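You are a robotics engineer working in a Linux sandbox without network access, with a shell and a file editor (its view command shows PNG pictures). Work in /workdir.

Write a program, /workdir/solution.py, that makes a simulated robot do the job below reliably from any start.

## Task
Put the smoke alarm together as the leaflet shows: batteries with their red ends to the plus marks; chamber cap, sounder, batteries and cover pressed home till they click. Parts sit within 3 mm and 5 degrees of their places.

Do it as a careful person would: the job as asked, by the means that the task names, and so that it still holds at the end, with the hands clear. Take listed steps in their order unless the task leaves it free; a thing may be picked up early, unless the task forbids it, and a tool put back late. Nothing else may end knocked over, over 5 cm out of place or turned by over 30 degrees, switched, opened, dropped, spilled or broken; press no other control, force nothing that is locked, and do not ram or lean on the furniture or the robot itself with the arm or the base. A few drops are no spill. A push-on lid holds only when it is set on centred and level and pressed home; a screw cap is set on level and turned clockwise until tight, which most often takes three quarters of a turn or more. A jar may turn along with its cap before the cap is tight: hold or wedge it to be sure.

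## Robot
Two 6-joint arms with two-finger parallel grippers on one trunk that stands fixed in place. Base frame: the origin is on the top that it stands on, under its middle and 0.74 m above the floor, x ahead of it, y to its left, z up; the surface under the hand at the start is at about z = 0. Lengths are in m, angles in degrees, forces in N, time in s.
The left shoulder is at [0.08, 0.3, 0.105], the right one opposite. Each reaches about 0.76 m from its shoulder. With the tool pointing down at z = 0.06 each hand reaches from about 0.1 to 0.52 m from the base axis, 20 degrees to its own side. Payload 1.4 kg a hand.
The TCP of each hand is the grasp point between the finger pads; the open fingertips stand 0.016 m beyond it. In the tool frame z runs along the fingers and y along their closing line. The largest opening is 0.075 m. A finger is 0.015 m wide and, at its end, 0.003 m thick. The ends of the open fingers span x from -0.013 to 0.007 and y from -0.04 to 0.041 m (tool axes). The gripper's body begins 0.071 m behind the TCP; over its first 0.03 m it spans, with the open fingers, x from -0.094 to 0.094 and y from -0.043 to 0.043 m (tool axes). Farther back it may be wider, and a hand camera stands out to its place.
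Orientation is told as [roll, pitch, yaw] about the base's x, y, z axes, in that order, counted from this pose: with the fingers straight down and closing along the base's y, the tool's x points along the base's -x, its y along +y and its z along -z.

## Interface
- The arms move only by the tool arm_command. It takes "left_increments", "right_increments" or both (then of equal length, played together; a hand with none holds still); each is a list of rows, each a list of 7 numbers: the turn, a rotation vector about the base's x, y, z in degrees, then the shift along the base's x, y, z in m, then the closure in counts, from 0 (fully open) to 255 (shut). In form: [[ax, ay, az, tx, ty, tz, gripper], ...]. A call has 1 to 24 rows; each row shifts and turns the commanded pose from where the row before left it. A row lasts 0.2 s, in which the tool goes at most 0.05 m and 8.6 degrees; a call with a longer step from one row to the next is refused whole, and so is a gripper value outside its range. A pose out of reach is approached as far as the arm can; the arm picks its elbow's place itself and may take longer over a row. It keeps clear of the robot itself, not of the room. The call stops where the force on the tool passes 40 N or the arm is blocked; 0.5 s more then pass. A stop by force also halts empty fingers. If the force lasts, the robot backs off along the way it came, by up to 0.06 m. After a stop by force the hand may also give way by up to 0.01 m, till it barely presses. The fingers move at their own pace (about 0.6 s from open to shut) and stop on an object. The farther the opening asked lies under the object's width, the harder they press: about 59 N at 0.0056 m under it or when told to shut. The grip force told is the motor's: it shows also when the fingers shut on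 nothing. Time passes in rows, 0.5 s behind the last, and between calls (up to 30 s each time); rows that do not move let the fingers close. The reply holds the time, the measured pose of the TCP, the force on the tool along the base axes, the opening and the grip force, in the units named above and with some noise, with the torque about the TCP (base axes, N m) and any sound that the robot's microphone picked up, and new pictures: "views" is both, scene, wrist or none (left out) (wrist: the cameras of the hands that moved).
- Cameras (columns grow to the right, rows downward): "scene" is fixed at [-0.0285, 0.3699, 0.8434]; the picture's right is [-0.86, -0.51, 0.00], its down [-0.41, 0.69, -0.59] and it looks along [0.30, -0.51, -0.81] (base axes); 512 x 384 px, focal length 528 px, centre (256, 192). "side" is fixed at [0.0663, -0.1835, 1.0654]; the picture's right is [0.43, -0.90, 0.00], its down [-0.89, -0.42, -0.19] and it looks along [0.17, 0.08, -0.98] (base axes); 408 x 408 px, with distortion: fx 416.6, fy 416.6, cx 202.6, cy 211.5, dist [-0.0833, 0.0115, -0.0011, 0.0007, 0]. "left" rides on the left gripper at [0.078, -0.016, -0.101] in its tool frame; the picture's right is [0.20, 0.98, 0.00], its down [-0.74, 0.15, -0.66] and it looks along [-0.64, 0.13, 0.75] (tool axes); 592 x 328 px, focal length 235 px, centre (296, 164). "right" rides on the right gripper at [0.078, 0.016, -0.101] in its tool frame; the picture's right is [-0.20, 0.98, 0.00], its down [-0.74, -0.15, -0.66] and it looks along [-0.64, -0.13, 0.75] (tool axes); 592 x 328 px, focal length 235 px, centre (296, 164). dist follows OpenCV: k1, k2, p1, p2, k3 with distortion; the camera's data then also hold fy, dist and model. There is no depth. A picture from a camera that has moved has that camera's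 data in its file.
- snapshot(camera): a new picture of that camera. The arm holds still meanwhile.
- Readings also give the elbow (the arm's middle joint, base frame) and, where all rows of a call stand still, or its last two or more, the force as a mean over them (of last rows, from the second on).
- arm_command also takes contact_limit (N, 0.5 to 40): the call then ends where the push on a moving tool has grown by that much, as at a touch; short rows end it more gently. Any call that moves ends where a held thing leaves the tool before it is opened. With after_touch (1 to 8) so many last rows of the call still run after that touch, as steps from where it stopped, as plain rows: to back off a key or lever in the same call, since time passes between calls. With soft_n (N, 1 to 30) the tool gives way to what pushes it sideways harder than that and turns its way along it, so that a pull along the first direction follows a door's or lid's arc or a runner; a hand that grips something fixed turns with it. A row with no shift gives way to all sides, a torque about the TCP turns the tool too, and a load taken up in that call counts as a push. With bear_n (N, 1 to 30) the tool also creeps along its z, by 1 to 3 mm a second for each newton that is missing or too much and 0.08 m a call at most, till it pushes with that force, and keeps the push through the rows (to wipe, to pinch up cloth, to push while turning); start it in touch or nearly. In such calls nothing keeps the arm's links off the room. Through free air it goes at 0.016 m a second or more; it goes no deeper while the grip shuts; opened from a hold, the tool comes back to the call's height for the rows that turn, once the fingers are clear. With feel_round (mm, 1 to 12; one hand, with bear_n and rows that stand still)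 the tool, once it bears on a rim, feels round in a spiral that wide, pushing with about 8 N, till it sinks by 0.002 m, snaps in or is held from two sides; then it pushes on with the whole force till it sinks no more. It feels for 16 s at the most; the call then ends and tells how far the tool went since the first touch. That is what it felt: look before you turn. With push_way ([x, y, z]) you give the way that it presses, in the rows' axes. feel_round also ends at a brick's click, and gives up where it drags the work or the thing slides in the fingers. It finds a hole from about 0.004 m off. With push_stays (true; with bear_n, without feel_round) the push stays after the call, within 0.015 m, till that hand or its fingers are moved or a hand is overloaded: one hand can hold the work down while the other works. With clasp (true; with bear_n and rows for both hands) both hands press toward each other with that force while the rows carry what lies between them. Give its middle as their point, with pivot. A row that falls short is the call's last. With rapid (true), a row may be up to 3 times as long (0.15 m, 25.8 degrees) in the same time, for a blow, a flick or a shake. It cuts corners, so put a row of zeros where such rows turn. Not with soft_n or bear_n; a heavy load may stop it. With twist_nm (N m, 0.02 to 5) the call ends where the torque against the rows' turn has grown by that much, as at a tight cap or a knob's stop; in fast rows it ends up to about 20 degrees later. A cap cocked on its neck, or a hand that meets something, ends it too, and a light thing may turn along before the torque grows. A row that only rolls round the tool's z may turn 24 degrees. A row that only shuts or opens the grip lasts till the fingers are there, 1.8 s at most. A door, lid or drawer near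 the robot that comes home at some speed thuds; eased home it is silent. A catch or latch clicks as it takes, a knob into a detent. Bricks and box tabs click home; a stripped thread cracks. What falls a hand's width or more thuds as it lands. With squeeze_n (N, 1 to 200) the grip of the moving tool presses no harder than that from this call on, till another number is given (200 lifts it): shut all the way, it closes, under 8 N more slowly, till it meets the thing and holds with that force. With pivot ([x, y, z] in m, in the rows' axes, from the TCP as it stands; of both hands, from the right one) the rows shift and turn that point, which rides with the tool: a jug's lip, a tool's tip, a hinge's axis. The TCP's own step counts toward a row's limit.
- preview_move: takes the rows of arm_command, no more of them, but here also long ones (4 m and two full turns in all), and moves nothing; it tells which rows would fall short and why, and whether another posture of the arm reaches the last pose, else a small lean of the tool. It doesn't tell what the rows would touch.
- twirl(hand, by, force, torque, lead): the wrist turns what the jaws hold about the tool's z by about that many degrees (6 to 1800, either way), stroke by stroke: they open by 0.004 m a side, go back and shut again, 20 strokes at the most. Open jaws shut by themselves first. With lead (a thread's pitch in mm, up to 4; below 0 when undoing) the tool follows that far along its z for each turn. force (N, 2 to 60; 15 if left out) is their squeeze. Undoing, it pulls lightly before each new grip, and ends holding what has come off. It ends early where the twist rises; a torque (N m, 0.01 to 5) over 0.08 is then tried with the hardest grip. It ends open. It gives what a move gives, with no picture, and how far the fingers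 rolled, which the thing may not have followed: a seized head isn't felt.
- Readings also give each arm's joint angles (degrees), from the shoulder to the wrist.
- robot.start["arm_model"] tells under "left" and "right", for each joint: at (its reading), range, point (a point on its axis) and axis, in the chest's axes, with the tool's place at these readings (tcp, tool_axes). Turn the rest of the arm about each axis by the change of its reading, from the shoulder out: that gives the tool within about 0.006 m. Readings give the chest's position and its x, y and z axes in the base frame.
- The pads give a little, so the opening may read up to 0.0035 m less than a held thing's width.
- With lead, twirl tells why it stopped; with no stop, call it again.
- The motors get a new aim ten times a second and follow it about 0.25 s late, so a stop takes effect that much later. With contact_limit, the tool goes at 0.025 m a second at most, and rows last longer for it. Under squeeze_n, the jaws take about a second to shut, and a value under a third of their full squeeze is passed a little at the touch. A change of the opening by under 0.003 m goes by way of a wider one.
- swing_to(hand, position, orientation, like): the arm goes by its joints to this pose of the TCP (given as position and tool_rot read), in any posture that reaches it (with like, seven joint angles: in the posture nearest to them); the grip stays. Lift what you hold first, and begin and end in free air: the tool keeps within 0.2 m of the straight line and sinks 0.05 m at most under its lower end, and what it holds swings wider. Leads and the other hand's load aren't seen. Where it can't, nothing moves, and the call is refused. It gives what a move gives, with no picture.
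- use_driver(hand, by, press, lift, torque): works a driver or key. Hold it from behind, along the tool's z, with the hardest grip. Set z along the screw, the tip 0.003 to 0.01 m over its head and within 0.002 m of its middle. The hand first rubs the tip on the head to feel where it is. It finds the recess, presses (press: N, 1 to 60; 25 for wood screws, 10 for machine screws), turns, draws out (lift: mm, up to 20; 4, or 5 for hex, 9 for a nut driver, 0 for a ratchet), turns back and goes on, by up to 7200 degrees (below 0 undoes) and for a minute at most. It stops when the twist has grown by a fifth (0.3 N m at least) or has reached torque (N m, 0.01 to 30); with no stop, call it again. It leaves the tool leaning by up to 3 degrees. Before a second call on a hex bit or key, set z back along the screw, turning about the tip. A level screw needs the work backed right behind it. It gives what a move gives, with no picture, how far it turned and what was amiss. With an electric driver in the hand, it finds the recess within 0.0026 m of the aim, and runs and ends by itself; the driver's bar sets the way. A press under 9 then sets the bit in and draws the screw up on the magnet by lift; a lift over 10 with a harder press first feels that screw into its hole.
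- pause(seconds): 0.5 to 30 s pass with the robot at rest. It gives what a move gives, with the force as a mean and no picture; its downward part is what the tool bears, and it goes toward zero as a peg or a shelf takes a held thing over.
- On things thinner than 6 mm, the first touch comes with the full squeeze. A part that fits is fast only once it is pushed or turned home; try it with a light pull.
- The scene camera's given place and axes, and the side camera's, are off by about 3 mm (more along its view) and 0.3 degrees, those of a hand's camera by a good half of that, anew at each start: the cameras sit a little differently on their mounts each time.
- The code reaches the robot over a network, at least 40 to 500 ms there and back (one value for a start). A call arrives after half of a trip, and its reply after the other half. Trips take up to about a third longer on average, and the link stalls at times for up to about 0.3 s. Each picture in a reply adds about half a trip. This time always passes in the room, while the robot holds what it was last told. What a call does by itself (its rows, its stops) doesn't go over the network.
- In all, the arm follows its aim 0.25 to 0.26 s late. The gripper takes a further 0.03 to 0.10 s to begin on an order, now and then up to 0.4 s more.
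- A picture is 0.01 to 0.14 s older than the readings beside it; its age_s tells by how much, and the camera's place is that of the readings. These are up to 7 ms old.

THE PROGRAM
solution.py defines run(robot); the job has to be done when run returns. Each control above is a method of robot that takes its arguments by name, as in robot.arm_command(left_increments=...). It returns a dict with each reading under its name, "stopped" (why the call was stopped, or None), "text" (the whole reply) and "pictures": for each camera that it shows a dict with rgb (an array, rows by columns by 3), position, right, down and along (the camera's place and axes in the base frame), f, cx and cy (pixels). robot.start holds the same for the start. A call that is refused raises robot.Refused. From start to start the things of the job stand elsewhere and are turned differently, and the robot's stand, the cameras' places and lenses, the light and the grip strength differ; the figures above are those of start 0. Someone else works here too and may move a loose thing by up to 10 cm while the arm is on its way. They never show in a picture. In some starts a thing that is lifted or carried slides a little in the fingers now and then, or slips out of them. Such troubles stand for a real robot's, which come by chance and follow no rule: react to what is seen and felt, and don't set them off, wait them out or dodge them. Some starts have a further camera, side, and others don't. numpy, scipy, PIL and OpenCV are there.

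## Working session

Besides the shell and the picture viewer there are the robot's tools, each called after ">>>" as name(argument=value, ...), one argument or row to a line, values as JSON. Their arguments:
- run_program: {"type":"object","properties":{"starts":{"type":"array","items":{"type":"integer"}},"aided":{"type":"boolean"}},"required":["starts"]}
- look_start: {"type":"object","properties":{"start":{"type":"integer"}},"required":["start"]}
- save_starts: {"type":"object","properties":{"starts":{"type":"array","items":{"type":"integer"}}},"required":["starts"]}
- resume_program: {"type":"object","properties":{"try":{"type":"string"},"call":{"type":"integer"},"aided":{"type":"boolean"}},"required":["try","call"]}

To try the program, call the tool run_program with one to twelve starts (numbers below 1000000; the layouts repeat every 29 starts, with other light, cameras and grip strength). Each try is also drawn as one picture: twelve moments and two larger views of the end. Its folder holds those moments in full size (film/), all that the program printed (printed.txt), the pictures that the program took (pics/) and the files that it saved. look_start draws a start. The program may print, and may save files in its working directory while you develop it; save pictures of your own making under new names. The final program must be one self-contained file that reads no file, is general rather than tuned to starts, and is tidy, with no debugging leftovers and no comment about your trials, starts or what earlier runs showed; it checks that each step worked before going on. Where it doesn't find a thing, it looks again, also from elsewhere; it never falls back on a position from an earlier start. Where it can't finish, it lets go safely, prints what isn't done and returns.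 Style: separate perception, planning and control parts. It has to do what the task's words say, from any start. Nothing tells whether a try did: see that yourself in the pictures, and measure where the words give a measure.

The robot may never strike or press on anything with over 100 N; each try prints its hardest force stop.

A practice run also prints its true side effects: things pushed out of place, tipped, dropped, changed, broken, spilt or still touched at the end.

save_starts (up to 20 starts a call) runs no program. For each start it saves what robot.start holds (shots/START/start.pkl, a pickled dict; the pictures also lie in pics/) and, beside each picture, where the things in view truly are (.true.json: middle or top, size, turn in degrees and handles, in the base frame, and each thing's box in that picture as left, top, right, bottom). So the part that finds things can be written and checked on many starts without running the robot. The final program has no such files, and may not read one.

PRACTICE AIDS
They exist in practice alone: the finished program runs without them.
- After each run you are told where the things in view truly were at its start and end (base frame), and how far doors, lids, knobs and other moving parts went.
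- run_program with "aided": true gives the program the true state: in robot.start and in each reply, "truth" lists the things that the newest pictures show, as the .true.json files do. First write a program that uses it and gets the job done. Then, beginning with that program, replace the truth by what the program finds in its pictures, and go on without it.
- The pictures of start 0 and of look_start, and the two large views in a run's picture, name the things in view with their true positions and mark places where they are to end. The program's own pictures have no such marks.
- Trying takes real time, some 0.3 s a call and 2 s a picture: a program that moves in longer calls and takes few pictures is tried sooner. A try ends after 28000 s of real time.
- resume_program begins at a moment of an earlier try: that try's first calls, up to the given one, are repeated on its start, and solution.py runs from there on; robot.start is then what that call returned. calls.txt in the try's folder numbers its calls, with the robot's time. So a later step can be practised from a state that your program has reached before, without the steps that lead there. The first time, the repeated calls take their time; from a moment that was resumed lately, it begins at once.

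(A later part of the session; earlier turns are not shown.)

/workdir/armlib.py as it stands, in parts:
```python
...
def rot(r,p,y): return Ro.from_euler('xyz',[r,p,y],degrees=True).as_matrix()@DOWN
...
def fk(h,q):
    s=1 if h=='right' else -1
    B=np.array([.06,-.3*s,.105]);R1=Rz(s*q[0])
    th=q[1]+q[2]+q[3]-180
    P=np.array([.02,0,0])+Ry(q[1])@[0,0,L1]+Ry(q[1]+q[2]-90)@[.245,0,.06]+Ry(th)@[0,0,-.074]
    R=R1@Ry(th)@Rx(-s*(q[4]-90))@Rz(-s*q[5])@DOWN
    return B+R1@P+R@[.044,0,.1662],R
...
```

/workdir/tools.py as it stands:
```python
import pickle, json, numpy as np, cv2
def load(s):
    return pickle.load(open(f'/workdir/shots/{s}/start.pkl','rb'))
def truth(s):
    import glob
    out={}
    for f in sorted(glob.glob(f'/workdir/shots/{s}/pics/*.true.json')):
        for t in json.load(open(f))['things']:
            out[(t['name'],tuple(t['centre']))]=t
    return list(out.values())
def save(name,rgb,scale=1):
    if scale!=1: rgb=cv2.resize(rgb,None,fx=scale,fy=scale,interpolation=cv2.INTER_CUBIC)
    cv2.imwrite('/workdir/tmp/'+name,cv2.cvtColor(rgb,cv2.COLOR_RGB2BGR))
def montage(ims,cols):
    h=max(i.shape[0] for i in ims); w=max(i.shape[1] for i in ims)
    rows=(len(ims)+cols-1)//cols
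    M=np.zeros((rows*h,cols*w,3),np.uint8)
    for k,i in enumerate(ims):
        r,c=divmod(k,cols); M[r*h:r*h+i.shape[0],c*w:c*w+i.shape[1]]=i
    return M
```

```bash
cd /workdir; cat vis0.py; cat solution.py; ls runs
```

```text
import numpy as np, cv2, pickle
from scipy.spatial.transform import Rotation as Ro
from scipy.optimize import least_squares
from tools import save, montage
np.set_printoptions(precision=4,suppress=True,linewidth=200)
def pose(R=np.eye(3),p=(0,0,0)):
    T=np.eye(4);T[:3,:3]=R;T[:3,3]=p;return T
def twist(x): return pose(Ro.from_rotvec(x[3:]).as_matrix(),x[:3])
def apply(T,P): return P@T[:3,:3].T+T[:3,3]
inv=np.linalg.inv
class View:
    def __init__(s,p):
        s.rgb=p['rgb'];s.im=p['rgb'].astype(np.float32);s.f=p['f'];s.c=np.array([p['cx'],p['cy']])-.5
        u,_,vt=np.linalg.svd(np.c_[p['right'],p['down'],p['along']]);s.T=pose(u@vt,p['position'])
    def proj(s,Q): return Q[...,:2]/Q[...,2:]*s.f+s.c
    def at(s,uv):
        uv=uv.astype(np.float32);return cv2.remap(s.im,uv[...,0],uv[...,1],cv2.INTER_CUBIC,borderMode=cv2.BORDER_REPLICATE)
GREY=(.33,.33,.33);G=(0,1,0);B=(0,0,1);R_=(1,0,0)
def seg(a,b,side,w,n=8,m=.15):
    a,b=np.array(a,float),np.array(b,float);t=np.linspace(m,1-m,n)[:,None]
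    o=np.ones((n,1));return np.hstack([a+(b-a)*t,o*(b-a)/np.linalg.norm(b-a),o*side,o*w])
def rect(cx,cy,hx,hy,z,sg,w,n=6,sides='nsew',m=.15):
    o=[]
    if 'n' in sides:o.append(seg((cx-hx,cy+hy,z),(cx+hx,cy+hy,z),(0,sg,0),w,n,m))
    if 's' in sides:o.append(seg((cx-hx,cy-hy,z),(cx+hx,cy-hy,z),(0,-sg,0),w,n,m))
    if 'e' in sides:o.append(seg((cx+hx,cy-hy,z),(cx+hx,cy+hy,z),(sg,0,0),w,n,m))
    if 'w' in sides:o.append(seg((cx-hx,cy-hy,z),(cx-hx,cy+hy,z),(-sg,0,0),w,n,m))
    return np.vstack(o)
def circ(cx,cy,r,z,sg,w,n=40,a0=0,a1=2*np.pi):
    a=a0+(a1-a0)*(np.arange(n)+.5)/n;d=np.c_[np.cos(a),np.sin(a),0*a]
    return np.hstack([d*r+[cx,cy,z],np.c_[-d[:,1],d[:,0],0*a],d*sg,np.ones((n,1))*w])
def measure(v,T,E,rng,minc=4):
    "T: model->camera (mm)"
    P=E[:,:3];uv=v.proj(apply(T,P));t=v.proj(apply(T,P+.1*E[:,3:6]))-uv;t/=np.linalg.norm(t,axis=1)[:,None]+1e-9
    n=np.c_[-t[:,1],t[:,0]];n*=np.sign(((v.proj(apply(T,P+.1*E[:,6:9]))-uv)*n).sum(1))[:,None]
    s=np.arange(-rng-1,rng+1.01,.25)
    pr=0
    for k in(-1,0,1): pr=pr+np.einsum('nsc,nc->ns',v.at((uv+k*t)[:,None]+s[None,:,None]*n[:,None]),E[:,9:12])/3
    g=pr[:,6:]-pr[:,:-6];s=s[3:-3]
    sc=g*np.exp(-.5*(s/rng)**2);k=np.clip(sc[:,1:-1].argmax(1)+1,1,len(s)-2);i=np.arange(len(k))
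    a,b,c=g[i,k-1],g[i,k],g[i,k+1];d=s[k]+.25*np.clip((a-c)/(2*(a-2*b+c)-1e-6),-1,1)
    h,w=v.im.shape[:2]
    ok=(b>minc)&(np.abs(d)<rng-.3)&(uv[:,0]>3)&(uv[:,0]<w-4)&(uv[:,1]>3)&(uv[:,1]<h-4)&(apply(T,P)[:,2]>20)
    return ok,n,uv+d[:,None]*n,b
def draw(v,T,E,box=None,s=4,col=(0,255,255),ok=None,im=None):
    if im is None: im=cv2.resize(v.rgb,None,fx=s,fy=s,interpolation=cv2.INTER_CUBIC)
    uv=(v.proj(apply(T,E[:,:3]))+.5)*s-.5
    for k,p in enumerate(uv):
        if np.abs(p).max()<5000: cv2.circle(im,(int(p[0]*16),int(p[1]*16)),14,col if ok is None or ok[k] else (255,0,255),-1,cv2.LINE_AA,4)
    if box is not None: im=im[box[1]*s:box[3]*s,box[0]*s:box[2]*s]
    return im
def finger_mask(v,hand):
    m=np.zeros(v.rgb.shape[:2],np.uint8)
    pts=[[(231,135),(200,180),(110,285),(110,328),(500,328),(510,235),(420,170),(365,110),(355,120),(378,270),(250,262),(243,150)]]
    pts=np.array(pts)
    if hand=='left': pts[...,0]=592-pts[...,0]
    cv2.fillPoly(m,pts,1);return m
def bundle(views,Ts,model,par,free,masks=None,rngs=(8,5,3,2,2),prior=None,fixT=False):
    par=dict(par);Ts=list(Ts);T0=list(Ts)
    for rng in rngs:
        obs=[]
        for k,(v,T) in enumerate(zip(views,Ts)):
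            E=model(par,inv(T0[k])[:3,3]);ok,n,q,b=measure(v,T,E,rng)
            if masks is not None:
                qi=np.clip(q.round().astype(int),0,[591,327]);ok&=masks[k][qi[:,1],qi[:,0]]==0
            obs.append((ok,n,q))
        def unpack(x):
            p=dict(par);p.update(zip(free,x[:len(free)]))
            return p,(Ts if fixT else [T@twist(y*[1,1,1,.01,.01,.01]) for T,y in zip(Ts,x[len(free):].reshape(-1,6))])
        def res(x):
            p,TT=unpack(x);o=[]
            for k,(v,T,(ok,n,q)) in enumerate(zip(views,TT,obs)):
                E=model(p,inv(T0[k])[:3,3]);o.append(((v.proj(apply(T,E[ok,:3]))-q[ok])*n[ok]).sum(1))
            o.append((x[len(free):])*.02);o.append((x[:len(free)]-x0[:len(free)])*.05)
            if prior:o.append(prior(p,TT))
            return np.concatenate(o)
        x0=np.r_[[par[k] for k in free],np.zeros(0 if fixT else 6*len(Ts))]
        def jac(x):
            r0=res(x);J=np.zeros((len(r0),len(x)));nf=len(free)
            for j in range(nf):
                y=x.copy();y[j]+=1e-3;J[:,j]=(res(y)-r0)/1e-3
            if not fixT:
                owner=np.concatenate([np.full(o[0].sum(),k) for k,o in enumerate(obs)]+[np.repeat(np.arange(len(Ts)),6),np.full(nf,-1)])
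                rest=len(r0)-len(owner);owner=np.r_[owner,np.repeat(np.arange(len(Ts)),rest//len(Ts))]
                for j in range(6):
                    y=x.copy();y[nf+j::6]+=1e-3;d=(res(y)-r0)/1e-3;i=np.nonzero(owner>=0)[0];J[i,nf+6*owner[i]+j]=d[i]
            return J
        r=least_squares(res,x0,jac,loss='cauchy',f_scale=rng/5,max_nfev=8)
        par,Ts=unpack(r.x)
        print(rng,'n',len(r.fun),'med',np.median(np.abs(r.fun)).round(3))
    return par,Ts
def mmT(T): T=T.copy();T[:3,3]*=1000;return T

def rectify(v,T,z,x0,x1,y0,y1,res=.2,grid=10):
    X,Y=np.meshgrid(np.arange(x0,x1,res)+res/2,np.arange(y1,y0,-res)-res/2)
    im=np.clip(v.at(v.proj(apply(T,np.dstack([X,Y,0*X+z])))),0,255).astype(np.uint8)
    if grid:
        for x in range(int(np.ceil(x0/grid))*grid,int(x1)+1,grid):
            for y in range(int(np.ceil(y0/grid))*grid,int(y1)+1,grid):
                cv2.circle(im,(int((x-x0)/res),int((y1-y)/res)),1 if x or y else 3,(0,255,255),-1)
    return im
def tri(vs,Ts,uvs):
    A=0;b=0
    for v,T,uv in zip(vs,Ts,uvs):
        C=inv(T);d=C[:3,:3]@np.r_[(np.array(uv)-v.c)/v.f,1];d/=np.linalg.norm(d);M=np.eye(3)-np.outer(d,d);A=A+M;b=b+M@C[:3,3]
    P=np.linalg.solve(A,b);return P,[np.linalg.norm(v.proj(apply(T,P))-uv).round(2) for v,T,uv in zip(vs,Ts,uvs)]
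def fit(v,T,E,mask=None,rngs=(12,8,5,3,2,2),prior=None):
    for rng in rngs:
        ok,n,q,b=measure(v,T,E,rng)
        if mask is not None:
            qi=np.clip(q.round().astype(int),0,[591,327]);ok&=mask[qi[:,1],qi[:,0]]==0
        P,n,q=E[ok,:3],n[ok],q[ok]
        for it in range(6):
            Q=apply(T,P);r=((v.proj(Q)-q)*n).sum(1)
            g=v.f/Q[:,2:]*np.c_[n,-(n*Q[:,:2]).sum(1)/Q[:,2]];g=g@T[:3,:3]
            J=np.c_[g,np.cross(P,g)];w=1/(1+(r/(rng/5))**2)
            H=J.T@(J*w[:,None])+np.diag([.01]*3+[100]*3)
            T=T@twist(-np.linalg.solve(H,J.T@(w*r)))
    return T,np.median(np.abs(r)),(np.abs(r)<.5).sum()
WOOD=(.7,.3,-1)
BP=dict(px=38.98,py=-37.15,ph=5.42,zf=27.26,bx=44.83,ry=-10,bh=5.92,rh=6,ky=5,sy=-3.16,hx=89.17,hy=111.59,zb=17.31,r1=68.11,z1=30.32)
def base_model(p,c):
    o=[]
    for s in(-1,1):
        o+=[rect(s*p['px'],p['py'],p['ph'],p['ph'],p['zf'],1,G,5),rect(s*p['bx'],p['ry'],p['bh'],p['rh'],p['zf'],1,G,5,'ew'),rect(s*p['bx'],p['ky'],p['bh'],9,p['zf'],1,G,8,'ew'),seg((s*p['bx']-6,p['sy'],p['zf']),(s*p['bx']+6,p['sy'],p['zf']),(0,-1,0),(1,-1,0),5)]
    sides=('n' if c[1]<110 else '')+('s' if c[1]>-110 else '')+('e' if c[0]<85 else '')+('w' if c[0]>-85 else '')
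    o.append(rect(0,0,p['hx'],p['hy'],p['zb'],-1,WOOD,40,sides,.04))
    a=np.arctan2(c[1],c[0])
    o.append(circ(0,0,p['r1'],p['z1'],-1,B,50,a+1.7,a+2*np.pi-1.7))
    return np.vstack(o)
import sys; sys.path.insert(0,'/workdir')
from armlib import *
def run(robot):
    T={}
    for t in robot.start['truth']: T.setdefault(t['name'],[]).append(t)
    r=T['battery rest'][0];a=r['yaw']+90
    c=np.array(r['centre'][:2])+(Rz(a)@[.056,.185,0])[:2]
    print('board',c,a)
    A={h:Arm(robot,h) for h in('left','right')}
    sh={'left':np.array([.06,.3]),'right':np.array([.06,-.3])}
    for h,arm in A.items(): arm.go([.28,sh[h][1]*1.1,.15],rot(0,0,0))
    for h,arm in A.items():
        d=c-sh[h];b=np.degrees(np.arctan2(d[1],d[0]))
        if np.linalg.norm(d)>.5: poses=[(-30,0,.13,-.03),(-30,50,.12,-.03),(-30,-50,.12,-.03)]
        else: poses=[(0,0,.14,0),(0,0,.08,0),(0,50,.08,0.02),(0,100,.08,0),(0,50,.12,-.02),(0,-50,.08,0),(0,-100,.08,.02),(-20,-60,.1,-.04),(-25,0,.16,-.07),(12,0,.08,.05),(0,0,.08,0)]
        for pit,yaw,z,o in poses:
            R=Rz(b)@Ry(pit)@Rz(yaw)@DOWN
            p=np.r_[c,z]+Rz(b+yaw)@[o,0,0]
            arm.go(p,R,'wrist',hold=1,tag='base')
        if np.linalg.norm(d)<.4:
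            rg=np.random.default_rng(0)
            for k in range(12): arm.line(arm.cp+[[.001,0,0],[0,-.002,0],[0,0,-.002]][k//4],tag='fine')
            for k in range(12): arm.line(arm.cp-[[.002,0,0],[0,-.002,0],[0,0,-.002]][k//4],tag='fine')
            for g in (80,128,160,205,255):
                arm.g=g;arm.line(arm.cp,views='wrist',hold=3,tag='fing')
            arm.g=0
        arm.go([.28,sh[h][1]*1.1,.15],rot(0,0,0))
    for n,z in (('sounder',.05),('alarm cover',.11),('blue battery',.045)):
        if n not in T: continue
        p=np.array(T[n][0]['centre'][:2]);h=min(A,key=lambda h:np.linalg.norm(p-sh[h]));arm=A[h]
        d=p-sh[h];b=np.degrees(np.arctan2(d[1],d[0]))
        if not .2<np.linalg.norm(d)<.41: continue
        arm.go([*p,.12],rot(0,0,b))
        for yaw,o in ((-70,0),(0,.03),(70,-.02)):
            arm.go(np.r_[p,z]+Rz(b+yaw)@[o,0,0],rot(0,0,b+yaw),'wrist',hold=1,tag=n)
        arm.line(arm.cp+[0,0,.03])
        arm.go([.28,sh[h][1]*1.1,.15],rot(0,0,0))
    LOG.append(dict(c=c,a=a,T=T,tag='info'))
    dump()
002_start1
004_start1
005_start1
006_start0
006_start10
006_start15
006_start4
```

View /workdir/start0/pics/000_scene.png

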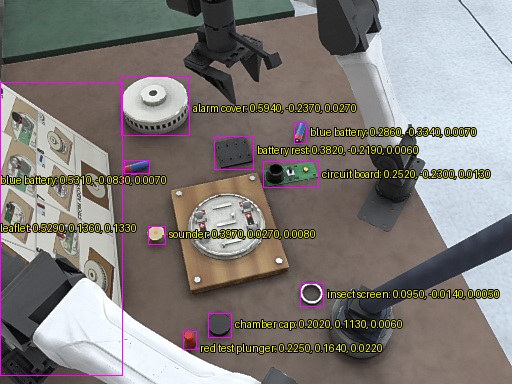

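```bash
cd /workdir; cat > t.py <<'E'
import pickle
from tools import *
L=pickle.load(open('runs/005_start1/log.pkl','rb'))
ims=[]
for i in (4,10,14,25,33,37,41,47):
    d=L[i]
    for k,p in d['pictures'].items():
        print(i,d['tag'],k); ims.append(p['rgb'])
save('a.png',montage(ims[:8],2))
for t in truth(1): print({k:v for k,v in t.items()})
E
python t.py
```

```text
10 base right
14 base right
25 bat right
33 plunger left
37 screen left
41 cap left
47 pcb left
{'name': 'circuit board', 'centre': [0.107, 0.13, 0.013], 'size': [0.106, 0.042, 0.026], 'yaw': -162.0, 'tilt': 0, 'foot_top_z': [0.0, 0.026], 'box': [139, 232, 165, 257]}
{'name': 'insect screen', 'centre': [0.387, 0.087, 0.005], 'size': [0.038, 0.038, 0.01], 'yaw': 6.0, 'tilt': 0, 'foot_top_z': [0.0, 0.01], 'box': [214, 205, 225, 214]}
{'name': 'red test plunger', 'centre': [0.335, 0.31, 0.022], 'size': [0.016, 0.016, 0.043], 'yaw': -160.0, 'tilt': 0, 'foot_top_z': [0.0, 0.043], 'box': [166, 180, 171, 191]}
{'name': 'chamber cap', 'centre': [0.291, 0.112, 0.006], 'size': [0.038, 0.038, 0.012], 'yaw': -147.0, 'tilt': 0, 'foot_top_z': [0.0, 0.012], 'box': [190, 214, 201, 224]}
{'name': 'sounder', 'centre': [0.081, -0.018, 0.008], 'size': [0.03, 0.03, 0.016], 'yaw': 119.0, 'tilt': 0, 'foot_top_z': [0.0, 0.016], 'box': [169, 268, 180, 279]}
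{'name': 'blue battery', 'centre': [0.438, -0.081, 0.007], 'size': [0.05, 0.014, 0.015], 'yaw': -172.0, 'tilt': 0, 'foot_top_z': [0.0, 0.015], 'box': [260, 219, 270, 230]}
{'name': 'blue battery', 'centre': [0.135, -0.186, 0.007], 'size': [0.05, 0.014, 0.015], 'yaw': 51.0, 'tilt': 0, 'foot_top_z': [0.0, 0.015], 'box': [225, 288, 233, 306]}
{'name': 'alarm cover', 'centre': [0.494, -0.33, 0.027], 'size': [0.142, 0.142, 0.054], 'yaw': -163.0, 'tilt': 0, 'foot_top_z': [0.0, 0.055], 'box': [315, 232, 365, 275]}
{'name': 'battery rest', 'centre': [0.265, -0.275, 0.006], 'size': [0.07, 0.068, 0.011], 'yaw': -90.0, 'tilt': 0, 'foot_top_z': [0.0, 0.011], 'box': [277, 279, 299, 304]}
{'name': 'leaflet', 'centre': [0.617, -0.011, 0.133], 'size': [0.42, 0.193, 0.265], 'yaw': -90.0, 'tilt': 0, 'foot_top_z': [0.0, 0.265], 'box': [222, 109, 349, 211]}
```

View /workdir/tmp/a.png

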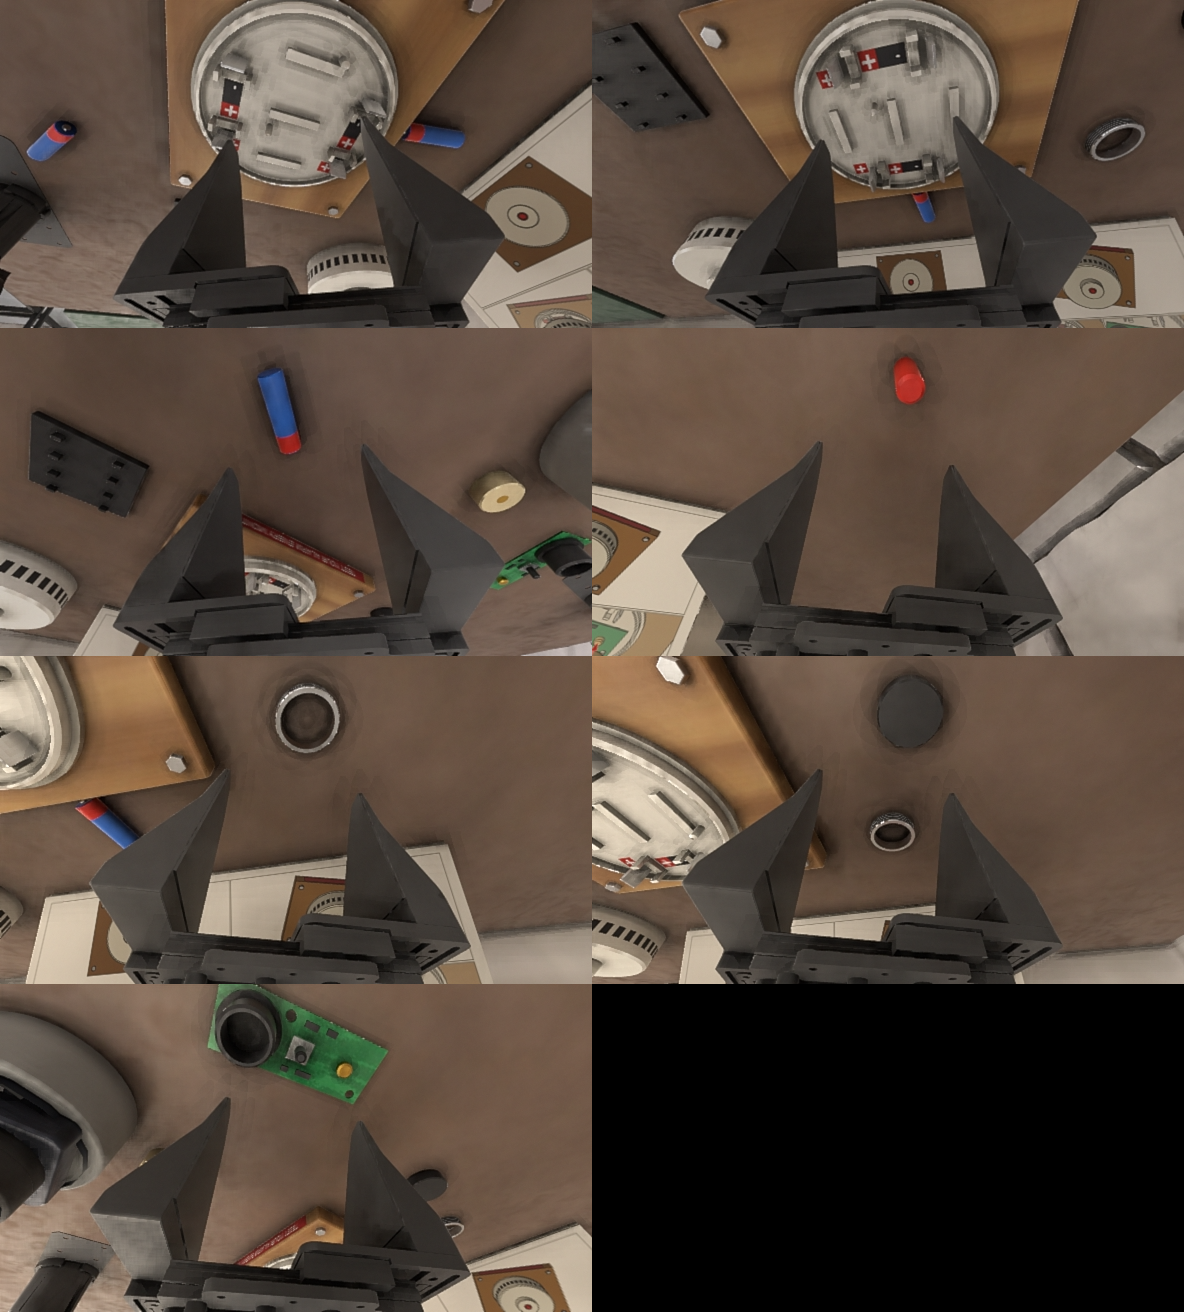

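```bash
cd /workdir; cat > t.py <<'E'
import pickle
from armlib import *
import json
for run in ('006_start4','006_start10'):
    L=pickle.load(open(f'runs/{run}/log.pkl','rb'))
    if run=='006_start4': print(L[12]['text']); print(L[12].keys())
E
python t.py; head -20 runs/006_start10/printed.txt; head -5 runs/006_start10/calls.txt; ls runs/006_start10
```

```text
t: 32.4
left_position: [0.2835, 0.3295, 0.1491]
left_tool_rot: [0.2, -0.1, -0.4]
left_wrist_force: [1.5, 0.1, 0.6]
left_ft_torque: [0.02, -0.02, -0.03]
left_opening: 0.0751
left_finger_force: 0.0
left_joint angles: [-6.1, -0.6, 0.0, 99.7, 80.8, 90.2, -6.6]
left_elbow: [0.0745, 0.3039, 0.3688]
right_position: [0.3269, -0.208, 0.0789]
right_tool_rot: [-0.2, -0.3, -76.2]
right_wrist_force: [2.1, 1.1, 0.2]
right_ft_torque: [0.0, 0.02, 0.04]
right_opening: 0.0751
right_finger_force: 0.0
right_joint angles: [10.2, 3.3, 0.0, 111.7, 65.2, 90.3, 86.3]
right_elbow: [0.0957, -0.2925, 0.3681]
right joints allow a turn about the tool's z of: [30.0, -220.0]
chest position: [0.0001, 0.0001, 0.105]
chest axes: [[1.0, 0.0, 0.0], [0.0, 1.0, 0.0], [0.0, 0.0, 1.0]]
dict_keys(['stopped', 'text', 't', 'left_position', 'left_tool_rot', 'left_wrist_force', 'left_ft_torque', 'left_opening', 'left_finger_force', 'left_joint angles', 'left_elbow', 'right_position', 'right_tool_rot', 'right_wrist_force', 'right_ft_torque', 'right_opening', 'right_finger_force', 'right_joint angles', 'right_elbow', "right joints allow a turn about the tool's z of", 'chest position', 'chest axes', 'truth', 'pictures', 'hand', 'tag'])
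board [0.321 0.21 ] 0.0
0  l t 1.4 cmd [0.28 0.33 0.15] err [ 4.7 -4.2  0.7] [-0.3 -0.2  0.2] F [1.8, 0.1, 1.8] op 0.0749 0.1 []
1  r t 2.9 cmd [ 0.28 -0.33  0.15] err [3.  2.6 0.6] [ 0.3 -0.1  0. ] F [3.3, 0.1, 2.4] op 0.0751 0.0 []
2 base l t 4.5 cmd [0.321 0.21  0.14 ] err [-5.2 -0.3  0.7] [-0.4  0.3 -0.2] F [-5.7, 1.9, -2.2] op 0.0749 0.0 []
3 base l t 5.8 cmd [0.321 0.21  0.08 ] err [-1.3 -1.4  5.4] [-0.7 -0.6 -0.1] F [-0.2, -0.1, 0.6] op 0.0749 0.1 []
4 base l t 8.1 cmd [0.3381 0.2203 0.08  ] err [-2.3 -1.6  0.6] [-0.2  0.3 -0.8] F [-2.9, -0.1, -1.2] op 0.0749 0.0 []
5 base l t 10.3 cmd [0.321 0.21  0.08 ] err [-0.1 -2.2 -0.5] [-0.   0.4 -0.9] F [2.5, -0.5, 1.3] op 0.0749 0.0 []
6 base l t 12.6 cmd [0.3039 0.1997 0.12  ] err [-0.4  0.6 -1.3] [-0.3 -0.1  0.7] F [-2.8, 1.3, -2.5] op 0.0749 0.1 []
7 base l t 16.1 cmd [0.321 0.21  0.08 ] err [0.3 0.6 3.5] [-0.4 -0.3  0.6] F [0.3, 0.1, 1.2] op 0.0749 0.1 []
8 base l t 18.4 cmd [0.3113 0.1925 0.08  ] err [-0.6  0.6 -1.2] [0.2 0.7 0.5] F [2.1, -0.7, -0.1] op 0.0749 0.1 []
9 base l t 20.5 cmd [0.3134 0.2493 0.1   ] err [ 0.3 -0.9  1. ] [ 0.3  0.4 -0.5] F [1.9, -1.5, 0.8] op 0.0749 0.1 []
10 base l t 23.0 cmd [0.2548 0.2328 0.16  ] err [-0.   0.3 -4.4] [ 0.7  0.5 -0.6] F [0.4, -1.3, -0.4] op 0.0749 0.1 []
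11 base l t 24.9 cmd [0.3683 0.1937 0.08  ] err [-0.3  0.7 -2.9] [-0.3 -0.4 -0.1] F [-5.2, 1.9, -2.3] op 0.0749 0.0 []
12 base l t 26.1 cmd [0.321 0.21  0.08 ] err [ 1.2  0.  -2.1] [0.1 0.5 0. ] F [2.9, -0.3, 0.8] op 0.0749 0.1 []
13 fine l t 27.0 cmd [0.322 0.21  0.08 ] err [ 0.1  0.4 -2.2] [0.1 0.6 0. ] F [1.8, -2.2, 0.3] op 0.0749 0.0 []
14 fine l t 27.8 cmd [0.323 0.21  0.08 ] err [-0.9  0.4 -2.3] [0.1 0.6 0. ] F [0.4, 0.7, -0.4] op 0.0749 0.1 []
15 fine l t 28.8 cmd [0.324 0.21  0.08 ] err [-1.5  0.6 -2.3] [0.1 0.6 0. ] F [-3.7, 0.4, -0.4] op 0.0749 0.0 []
16 fine l t 29.6 cmd [0.325 0.21  0.08 ] err [-2.5  0.5 -2.2] [0.1 0.6 0. ] F [-0.9, 0.1, -0.2] op 0.0749 0.0 []
17 fine l t 30.4 cmd [0.325 0.208 0.08 ] err [-2.9  1.4 -2.2] [ 0.1  0.6 -0.2] F [-3.3, 0.8, -1.1] op 0.0749 0.0 []
18 fine l t 31.2 cmd [0.325 0.206 0.08 ] err [-2.2  2.6 -1.5] [ 0.   0.4 -0.2] F [-2.6, 1.0, -1.6] op 0.0749 0.0 []
1 1.4 s arm_command
2 2.9 s arm_command
3 4.5 s arm_command
4 5.8 s arm_command
5 8.1 s arm_command
calls.txt
film
film.png
log.pkl
pics
printed.txt
solution.py
```

```bash
cd /workdir; cat > t.py <<'E'
import pickle,re
from armlib import *
for run in ('006_start4','006_start10','006_start15'):
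    L=pickle.load(open(f'runs/{run}/log.pkl','rb'))
    lines=[l for l in open(f'runs/{run}/printed.txt') if ' cmd ' in l]
    E=[];TAU=[]
    for d,l in zip(L,lines):
        h=d['hand']
        m=re.search(r'err \[(.*?)\] \[(.*?)\]',l)
        e=np.array(m.group(1).split(),float)/1000;r=np.array(m.group(2).split(),float)
        q=np.delete(d[h+'_joint angles'],2);p,R=fk(h,q)
        J=np.zeros((6,6))
        for j in range(6):
            qq=q.copy();qq[j]+=.01;p2,R2=fk(h,qq);J[:,j]=np.r_[p2-p,Ro.from_matrix(R2@R.T).as_rotvec()]/np.radians(.01)
        dq=np.linalg.solve(J,np.r_[e,np.radians(r)])
        if np.abs(dq).max()>.03: continue
        E.append(dq);TAU.append(J.T@np.r_[d[h+'_wrist_force'],d[h+'_ft_torque']])
        if run=='006_start10' and d['tag']=='fine': print(np.degrees(dq).round(2),TAU[-1].round(2))
    E=np.array(E);TAU=np.array(TAU)
    for j in range(6):
        k=np.polyfit(E[:,j],TAU[:,j],1);print(run,j,k,np.std(TAU[:,j]-np.polyval(k,E[:,j])).round(3),np.degrees(np.percentile(E[:,j],[3,50,97])))
E
python t.py
```

```text
006_start4 0 [21.9618 -0.0027] 0.165 [-0.3689 -0.0831  0.4867]
006_start4 1 [-15.9818   0.2032] 0.387 [-0.7186  0.4042  0.9958]
006_start4 2 [83.664  -0.0445] 0.657 [-0.6588 -0.0323  0.7356]
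006_start4 3 [ 1.5686 -0.1242] 0.636 [-0.5559 -0.0282  0.6108]
006_start4 4 [-6.3277 -0.0211] 0.113 [-0.3638  0.      0.2829]
006_start4 5 [4.0999 0.0159] 0.07 [-0.6119  0.0128  0.7496]
[-0.12  0.63 -0.16  0.12 -0.1  -0.12] [ 0.39 -0.13 -0.74 -0.56 -0.22  0.1 ]
[-0.07  0.44  0.11  0.05 -0.1  -0.07] [-0.25  0.15  0.09 -0.    0.16 -0.  ]
[-0.07  0.3   0.28  0.02 -0.1  -0.07] [ 0.15  0.21  1.12  0.85 -0.13  0.12]
[ 0.01  0.1   0.5   0.   -0.1   0.01] [ 0.04  0.06  0.28  0.19 -0.02  0.02]
[-0.09 -0.04  0.67 -0.03 -0.1  -0.29] [ 0.1   0.38  1.19  0.76 -0.04  0.  ]
[-0.35 -0.22  0.68 -0.09 -0.13 -0.55] [-0.03  0.48  1.11  0.59  0.03 -0.  ]
[-0.4  -0.29  0.68 -0.11 -0.1  -0.7 ] [ 0.01  0.27  1.1   0.8   0.02 -0.04]
[-0.27 -0.42  0.74 -0.25 -0.13 -0.57] [ 0.17  0.25  1.02  0.71 -0.09 -0.01]
[-0.26 -0.25  0.27  0.17 -0.07 -0.56] [ 0.07 -0.02  0.66  0.65 -0.01 -0.05]
[-0.29 -0.31 -0.14  0.41 -0.09 -0.59] [-0.08 -0.08  0.54  0.56  0.08 -0.07]
[-0.29 -0.41 -0.42  0.57 -0.12 -0.59] [-0.19 -0.16  0.09  0.25  0.14 -0.06]
[-0.21 -0.35 -0.58  0.58 -0.09 -0.51] [-0.13 -0.18 -0.27 -0.05  0.08 -0.04]
[-0.31 -0.08 -0.58  0.63 -0.09 -0.61] [-0.26 -0.42 -0.68 -0.22  0.11 -0.04]
[-0.33  0.37 -0.78  0.69 -0.1  -0.63] [-0.02 -0.06 -0.37 -0.26  0.01 -0.02]
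[-0.36  0.75 -0.77  0.61 -0.11 -0.66] [-0.34 -0.28 -1.04 -0.68  0.21 -0.1 ]
[-0.35  0.92 -0.44  0.53 -0.15 -0.65] [-0.15 -0.25 -1.09 -0.73  0.11 -0.04]
[ 0.03  0.5  -0.21  0.25  0.02 -0.27] [-0.5  -0.15 -1.48 -1.21  0.28 -0.11]
[ 0.1   0.51 -0.13  0.12 -0.08 -0.  ] [ 0.13 -0.22 -0.9  -0.63 -0.08  0.02]
[ 0.32  0.76 -0.33  0.16 -0.11  0.22] [ 0.09 -0.33 -1.17 -0.76 -0.08  0.02]
[ 0.23  0.68 -0.11  0.03 -0.11  0.23] [ 0.21 -0.14 -0.72 -0.49 -0.11  0.07]
[ 0.2   0.63  0.21 -0.24 -0.11  0.2 ] [-0.02  0.39 -0.03 -0.46 -0.02  0.05]
[ 0.18  0.7   0.52 -0.53 -0.14  0.17] [ 0.26  0.26  0.14 -0.14 -0.18  0.04]
[ 0.2   0.57  0.7  -0.58 -0.14  0.19] [ 0.33  0.16 -0.48 -0.61 -0.21  0.09]
[ 0.22  0.67  0.79 -0.64 -0.08  0.22] [ 0.11  0.72  0.63 -0.1  -0.1   0.05]
006_start10 0 [12.8029  0.0341] 0.193 [-0.4032  0.0083  0.5029]
006_start10 1 [-12.7664   0.111 ] 0.362 [-0.8145  0.5086  0.9328]
006_start10 2 [65.4607 -0.1032] 0.675 [-0.7887  0.0533  0.9836]
006_start10 3 [-25.9384  -0.0836] 0.647 [-0.7021  0.0547  0.6331]
006_start10 4 [-4.4232 -0.0325] 0.121 [-0.4493 -0.0988  0.2989]
006_start10 5 [2.1978 0.0023] 0.069 [-0.6505 -0.1042  0.5924]
006_start15 0 [20.0339 -0.0087] 0.197 [-0.3114  0.0174  0.3915]
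006_start15 1 [-14.3422   0.0379] 0.397 [-0.803   0.0805  1.2185]
006_start15 2 [68.1481 -0.3359] 0.575 [-0.7807 -0.0082  1.1137]
006_start15 3 [-39.9169  -0.2152] 0.489 [-0.8448 -0.1516  0.6035]
006_start15 4 [11.5086 -0.0135] 0.112 [-0.3337  0.0195  0.1859]
006_start15 5 [1.2827 0.0056] 0.073 [-0.6309  0.0201  0.6827]
```

```bash
cd /workdir; cat > t.py <<'E'
import pickle
from tools import *
L=pickle.load(open('runs/006_start4/log.pkl','rb'))
F=[d for d in L if d['tag']=='fing']
print([(d['hand'],d[d['hand']+'_opening']) for d in F])
L5=pickle.load(open('runs/005_start1/log.pkl','rb'))
ims=[L5[25]['pictures']['right']['rgb'][90:,100:520]]+[F[i]['pictures'][F[i]['hand']]['rgb'][90:,100:520] for i in (1,3,4)]
g=lambda im:(255*(im/255.)**.6).astype(np.uint8)
save('a.png',montage([cv2.resize(g(i),None,fx=2,fy=2,interpolation=cv2.INTER_CUBIC) for i in ims],2))
E
python t.py
```

```text
[('right', 0.0512), ('right', 0.0368), ('right', 0.0278), ('right', 0.0151), ('right', 0.0)]
```

View /workdir/tmp/a.png

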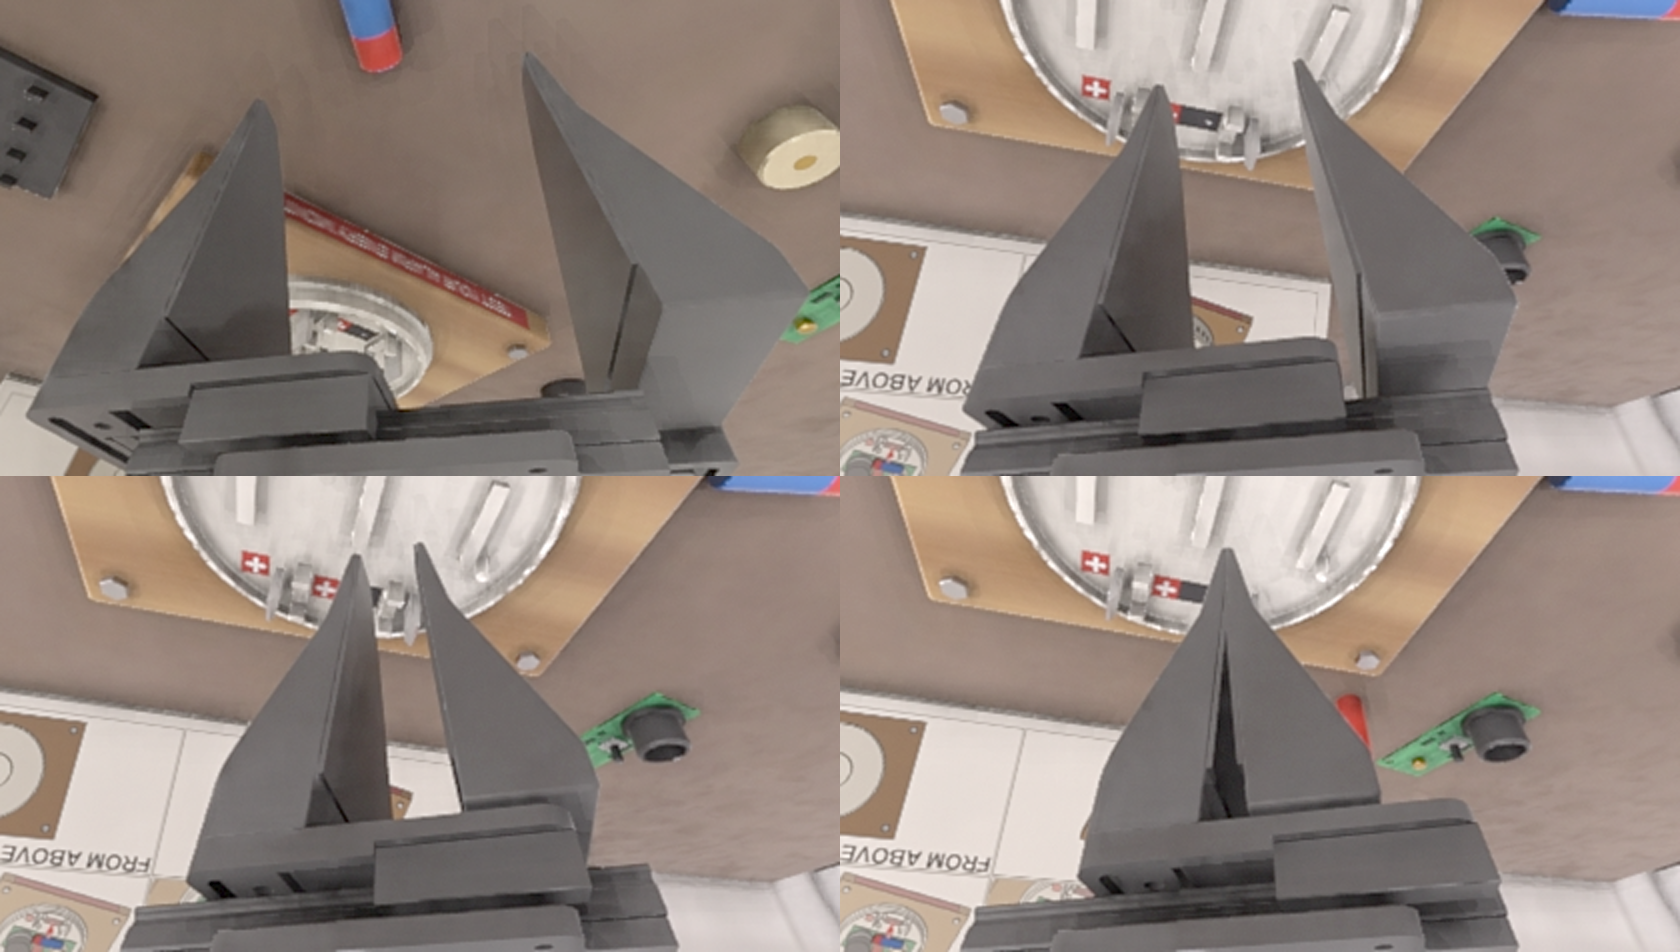

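```bash
mkdir -p /workdir/src; cd /workdir; cat > src/a_geometry.py <<'E'
"""Assembles the smoke alarm with two arms and their wrist cameras.

Lengths are in mm and angles in degrees. Poses are 4 x 4 matrices.
"""
import cv2
import numpy as np
from scipy.optimize import least_squares
from scipy.spatial import ConvexHull
from scipy.spatial.transform import Rotation

inv = np.linalg.inv
norm = np.linalg.norm
X, Y, Z = 0, 1, 2


class Setback(Exception):
    """A step did not work out."""


# =============================================================================
# Geometry
# =============================================================================

def pose(rotation=np.eye(3), position=(0, 0, 0)):
    rotation, position = np.asarray(rotation), np.asarray(position)
    T = np.zeros(np.broadcast_shapes(rotation.shape[:-2], position.shape[:-1]) + (4, 4))
    T[..., :3, :3], T[..., :3, 3], T[..., 3, 3] = rotation, position, 1
    return T


def shift(x=0, y=0, z=0):
    return pose(position=np.stack(np.broadcast_arrays(x, y, z), -1))


def turn(axis, angle):
    c, s = np.cos(np.radians(angle)), np.sin(np.radians(angle))
    T = np.zeros(np.shape(angle) + (4, 4)) + np.eye(4)
    i, j = (axis + 1) % 3, (axis + 2) % 3
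    T[..., i, i], T[..., i, j], T[..., j, i], T[..., j, j] = c, -s, s, c
    return T


def standing(x, y, yaw=0, z=0):
    return shift(x, y, z) @ turn(Z, yaw)


def apply(T, points):
    points = np.asarray(points, float)
    moved = np.atleast_2d(points) @ np.swapaxes(T[..., :3, :3], -1, -2) + T[..., None, :3, 3]
    return moved[..., 0, :] if points.ndim == 1 else moved


def nudged(T, step):
    """T shifted by step[:3] and turned about its own origin by step[3:], in outer axes."""
    step = np.asarray(step, float)
    spin = Rotation.from_rotvec(step[..., 3:], degrees=True).as_matrix()
    return pose(spin @ T[..., :3, :3], T[..., :3, 3] + step[..., :3])


def gap(A, B):
    """The step that nudges A into B."""
    spin = Rotation.from_matrix(B[..., :3, :3] @ np.swapaxes(A[..., :3, :3], -1, -2))
    return np.concatenate([B[..., :3, 3] - A[..., :3, 3], spin.as_rotvec(degrees=True)], -1)


def heading(vector):
    return np.degrees(np.arctan2(vector[..., 1], vector[..., 0]))


def angle_between(a, b):
    return np.degrees(np.arccos(np.clip(a @ b / norm(a) / norm(b), -1, 1)))


def wrapped(angle):
    return (angle + 180) % 360 - 180


class Solid:
    """A convex body with a colour."""

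    def __init__(self, corners, colour=None, planes=None):
        self.corners, self.colour = np.asarray(corners, float), colour
        if planes is None:
            planes = np.unique(ConvexHull(self.corners).equations.round(5), axis=0)
        self.planes = planes

    def at(self, T):
        return Solid(apply(T, self.corners), self.colour, self.planes @ inv(T))

    def clearance(self, points):
        """How far the points lie outside; never more than the true distance."""
        return (points @ self.planes[:, :3].T + self.planes[:, 3]).max(-1)

    def entry(self, eye, points, margin=0.0):
        """The share of the way from the eye to each point at which the body begins, or inf."""
        start = self.planes[:, :3] @ eye + self.planes[:, 3] - margin
        slope = (points - eye) @ self.planes[:, :3].T + 1e-9
        crossing = -start / slope
        enter = np.where(slope < 0, crossing, 0).max(-1)
        leave = np.where(slope > 0, crossing, np.inf).min(-1)
        return np.where(enter < leave, np.maximum(enter, 0), np.inf)


def block(xs, ys, zs, colour=None):
    return Solid([(x, y, z) for x in xs for y in ys for z in zs], colour)


def ring_points(radius, z, count, x=0.0, y=0.0):
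    a = (np.arange(count) + 0.5) * 2 * np.pi / count
    return np.c_[x + radius * np.cos(a), y + radius * np.sin(a), np.full(count, z)]


def drum(radius, zs, colour=None, x=0.0, y=0.0):
    return Solid(np.vstack([ring_points(radius, z, 24, x, y) for z in zs]), colour)


def placed(solids, T):
    return [solid.at(T) for solid in solids]


def hidden(eye, points, solids, margin):
    covered = np.zeros(len(points), bool)
    for solid in solids:
        covered |= solid.entry(eye, points, margin) < 1
    return covered


# =============================================================================
# The robot
# =============================================================================

SIDES = {"left": -1, "right": 1}
DOWN = turn(Y, 180)
UPPER_ARM, FOREARM, WRIST_DROP = 264.0, (245.0, 0.0, 60.0), 74.0
TCP_OFFSET = (44.0, 0.0, 166.2)
JOINT_LOW = np.array([-148, -88, 2, -88, 2, -118.0])
JOINT_HIGH = np.array([173, 118, 175, 88, 178, 118.0])
OPENING = 75.0
FINGERTIP = 15.0


def shoulder(side):
    return np.array([60.0, -300.0 * side, 105.0])


def link_poses(side, joints):
    """Poses of the upper arm, forearm, wrist, wrist centre and tool."""
    q = np.moveaxis(np.asarray(joints, float), -1, 0)
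    upper = shift(*shoulder(side)) @ turn(Z, side * q[0]) @ shift(20) @ turn(Y, q[1])
    fore = upper @ shift(z=UPPER_ARM) @ turn(Y, q[2] - 90)
    wrist = fore @ shift(*FOREARM) @ turn(Y, q[3] - 90)
    centre = wrist @ shift(z=-WRIST_DROP) @ turn(X, -side * (q[4] - 90))
    tool = centre @ turn(Z, -side * q[5]) @ DOWN @ shift(*TCP_OFFSET)
    return upper, fore, wrist, centre, tool


def forward(side, joints):
    return link_poses(side, joints)[-1]


def inverse(side, tool):
    """Joint angles for tool poses, elbow up; the elbow's is nan where they are too far."""
    centre = apply(tool, -np.array(TCP_OFFSET)) - shoulder(side)
    swing = heading(centre)
    R = turn(Z, -swing) @ tool @ DOWN
    pitch = np.arctan2(R[..., 0, 2], R[..., 2, 2])
    roll = np.degrees(np.arcsin(np.clip(-R[..., 1, 2], -1, 1)))
    spin = np.degrees(np.arctan2(R[..., 1, 0], R[..., 1, 1]))
    out = np.hypot(centre[..., 0], centre[..., 1]) - 20 + WRIST_DROP * np.sin(pitch)
    up = centre[..., 2] + WRIST_DROP * np.cos(pitch)
    fore = norm(FOREARM)
    cosine = (out ** 2 + up ** 2 - UPPER_ARM ** 2 - fore ** 2) / (2 * UPPER_ARM * fore)
    bend = np.arccos(np.where(np.abs(cosine) < 0.999, cosine, np.nan))
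    lift = np.degrees(np.arctan2(out, up)
                      - np.arctan2(fore * np.sin(bend), UPPER_ARM + fore * np.cos(bend)))
    elbow = np.degrees(bend + np.arctan2(FOREARM[2], FOREARM[0]))
    return np.stack([side * swing, lift, elbow, np.degrees(pitch) + 180 - lift - elbow,
                     90 - side * roll, -side * spin], -1)


def joint_room(joints):
    """The least angle that is left to a joint's limit or to the stretched elbow."""
    room = np.minimum(joints - JOINT_LOW, JOINT_HIGH - joints)
    room[..., 2] -= 20
    return np.nan_to_num(room.min(-1), nan=-99.0)


def jacobian(side, joints):
    """Step of the tool for one degree of each joint, in columns."""
    return gap(forward(side, joints), forward(side, joints + 0.01 * np.eye(6))).T / 0.01


def nominal_mount(side):
    """The wrist camera's pose in the tool frame."""
    mount = shift(77.8, 16.2, -101.0) @ turn(Z, 101.7) @ turn(X, -41.07)
    return np.diag([1, side, 1, 1]) @ mount @ np.diag([side, 1, 1, 1])


FINGER = [(x, y, z) for x, z, thick in ((8, 15, 3), (0, 15, 3), (8, -10, 6), (-16, -7, 6),
                                        (8, -56, 25), (-41, -41, 12), (8, -65, 25), (-45, -65, 25))
          for y in (0, thick)]
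FINGER_SOLIDS = [Solid(np.array(corners) * (1, k, 1))
                 for k in (-1, 1) for corners in (FINGER[:8], FINGER[4:])]


def hand_solids(opening):
    fingers = [solid.at(shift(y=k * opening / 2)) for solid, k in zip(FINGER_SOLIDS, (-1, -1, 1, 1))]
    return fingers + [PALM]


PALM = block((-94, 14), (-62, 62), (-100, -59))
E
cat > t.py <<'E'
import sys;sys.path.insert(0,'src')
from a_geometry import *
import armlib
rg=np.random.default_rng(0)
for h,s in SIDES.items():
    q=np.array([10,20,90,50,80,30.])+rg.normal(0,15,(5,6))
    T=forward(s,q)
    print(np.abs(inverse(s,T)-q).max(), np.abs(T[0][:3,3]-armlib.fk(h,q[0])[0]*1000).max(),np.abs(T[0][:3,:3]-armlib.fk(h,q[0])[1]).max(),joint_room(q),joint_room(q[0]))
    import tools
    st=tools.load(0);p=st['pictures'][h]
    tool=pose(armlib.rot(*st[h+'_tool_rot']),np.array(st[h+'_position'])*1000)
    C=pose(np.c_[p['right'],p['down'],p['along']],np.array(p['position'])*1000)
    print((inv(tool)@C).round(3));print(nominal_mount(s).round(3))
print(jacobian(1,q[0]).round(2))
print(st['pictures']['side'].keys())
E
python t.py
```

```text
2.842170943040401e-14 5.684341886080802e-14 1.6653345369377348e-16 [36.4265 56.9813 48.984  17.503  51.8259] 36.426498242704405
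[[   0.203   -0.739   -0.642   78.175]
 [   0.979    0.152    0.134  -16.517]
 [  -0.001   -0.656    0.755 -100.328]
 [   0.       0.       0.       1.   ]]
[[   0.203   -0.738   -0.643   77.8  ]
 [   0.979    0.153    0.133  -16.2  ]
 [   0.      -0.657    0.754 -101.   ]
 [   0.       0.       0.       1.   ]]
4.973799150320701e-14 1.1368683772161603e-13 2.220446049250313e-16 [29.8873 15.5985 42.7088 56.1248 27.5594] 29.887316229712887
[[  -0.204   -0.74    -0.642   78.184]
 [   0.979   -0.155   -0.132   15.974]
 [  -0.002   -0.655    0.755 -101.533]
 [   0.       0.       0.       1.   ]]
[[  -0.203   -0.738   -0.643   77.8  ]
 [   0.979   -0.153   -0.133   16.2  ]
 [   0.      -0.657    0.754 -101.   ]
 [   0.       0.       0.       1.   ]]
[[-0.18  0.23 -4.16 -4.1  -0.02  0.46]
 [ 6.77 -0.02  0.37  0.37 -2.84  0.58]
 [ 0.   -6.37 -5.04 -0.63 -0.75  0.2 ]
 [ 0.    0.09  0.09  0.09 -0.95  0.31]
 [ 0.    1.    1.    1.    0.09  0.09]
 [ 1.   -0.   -0.    0.   -0.3  -0.95]]
dict_keys(['position', 'right', 'down', 'along', 'f', 'cx', 'cy', 'fy', 'dist', 'model', 'age_s', 'rgb'])
```

```bash
cd /workdir; cat > t.py <<'E'
import pickle
from tools import *
ims=[]
for run in ('006_start4','006_start10','006_start15'):
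    L=pickle.load(open(f'runs/{run}/log.pkl','rb'))
    for i,d in enumerate(L):
        if d['tag'] in('alarm cover','sounder','blue battery'):
            print(run,i,d['tag'],d['hand'],end='; ')
            im=d['pictures'][d['hand']]['rgb']
            if d['tag']=='alarm cover': ims.append(cv2.resize(im[0:240,150:450],None,fx=1.6,fy=1.6,interpolation=cv2.INTER_CUBIC))
            elif len(ims)<9: ims.append(cv2.resize(im[40:160,220:370],None,fx=3.2,fy=3.2,interpolation=cv2.INTER_CUBIC))
save('a.png',montage(ims[:12],3))
E
python t.py
```

```text
006_start4 48 sounder left; 006_start4 49 sounder left; 006_start4 50 sounder left; 006_start4 53 alarm cover right; 006_start4 54 alarm cover right; 006_start4 58 blue battery right; 006_start4 59 blue battery right; 006_start4 60 blue battery right; 006_start10 48 sounder left; 006_start10 49 sounder left; 006_start10 50 sounder left; 006_start10 54 alarm cover right; 006_start10 55 alarm cover right; 006_start10 56 alarm cover right; 006_start15 48 sounder left; 006_start15 49 sounder left; 006_start15 50 sounder left; 006_start15 54 alarm cover right; 006_start15 55 alarm cover right; 006_start15 59 blue battery right; 006_start15 60 blue battery right; 006_start15 61 blue battery right; 
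```

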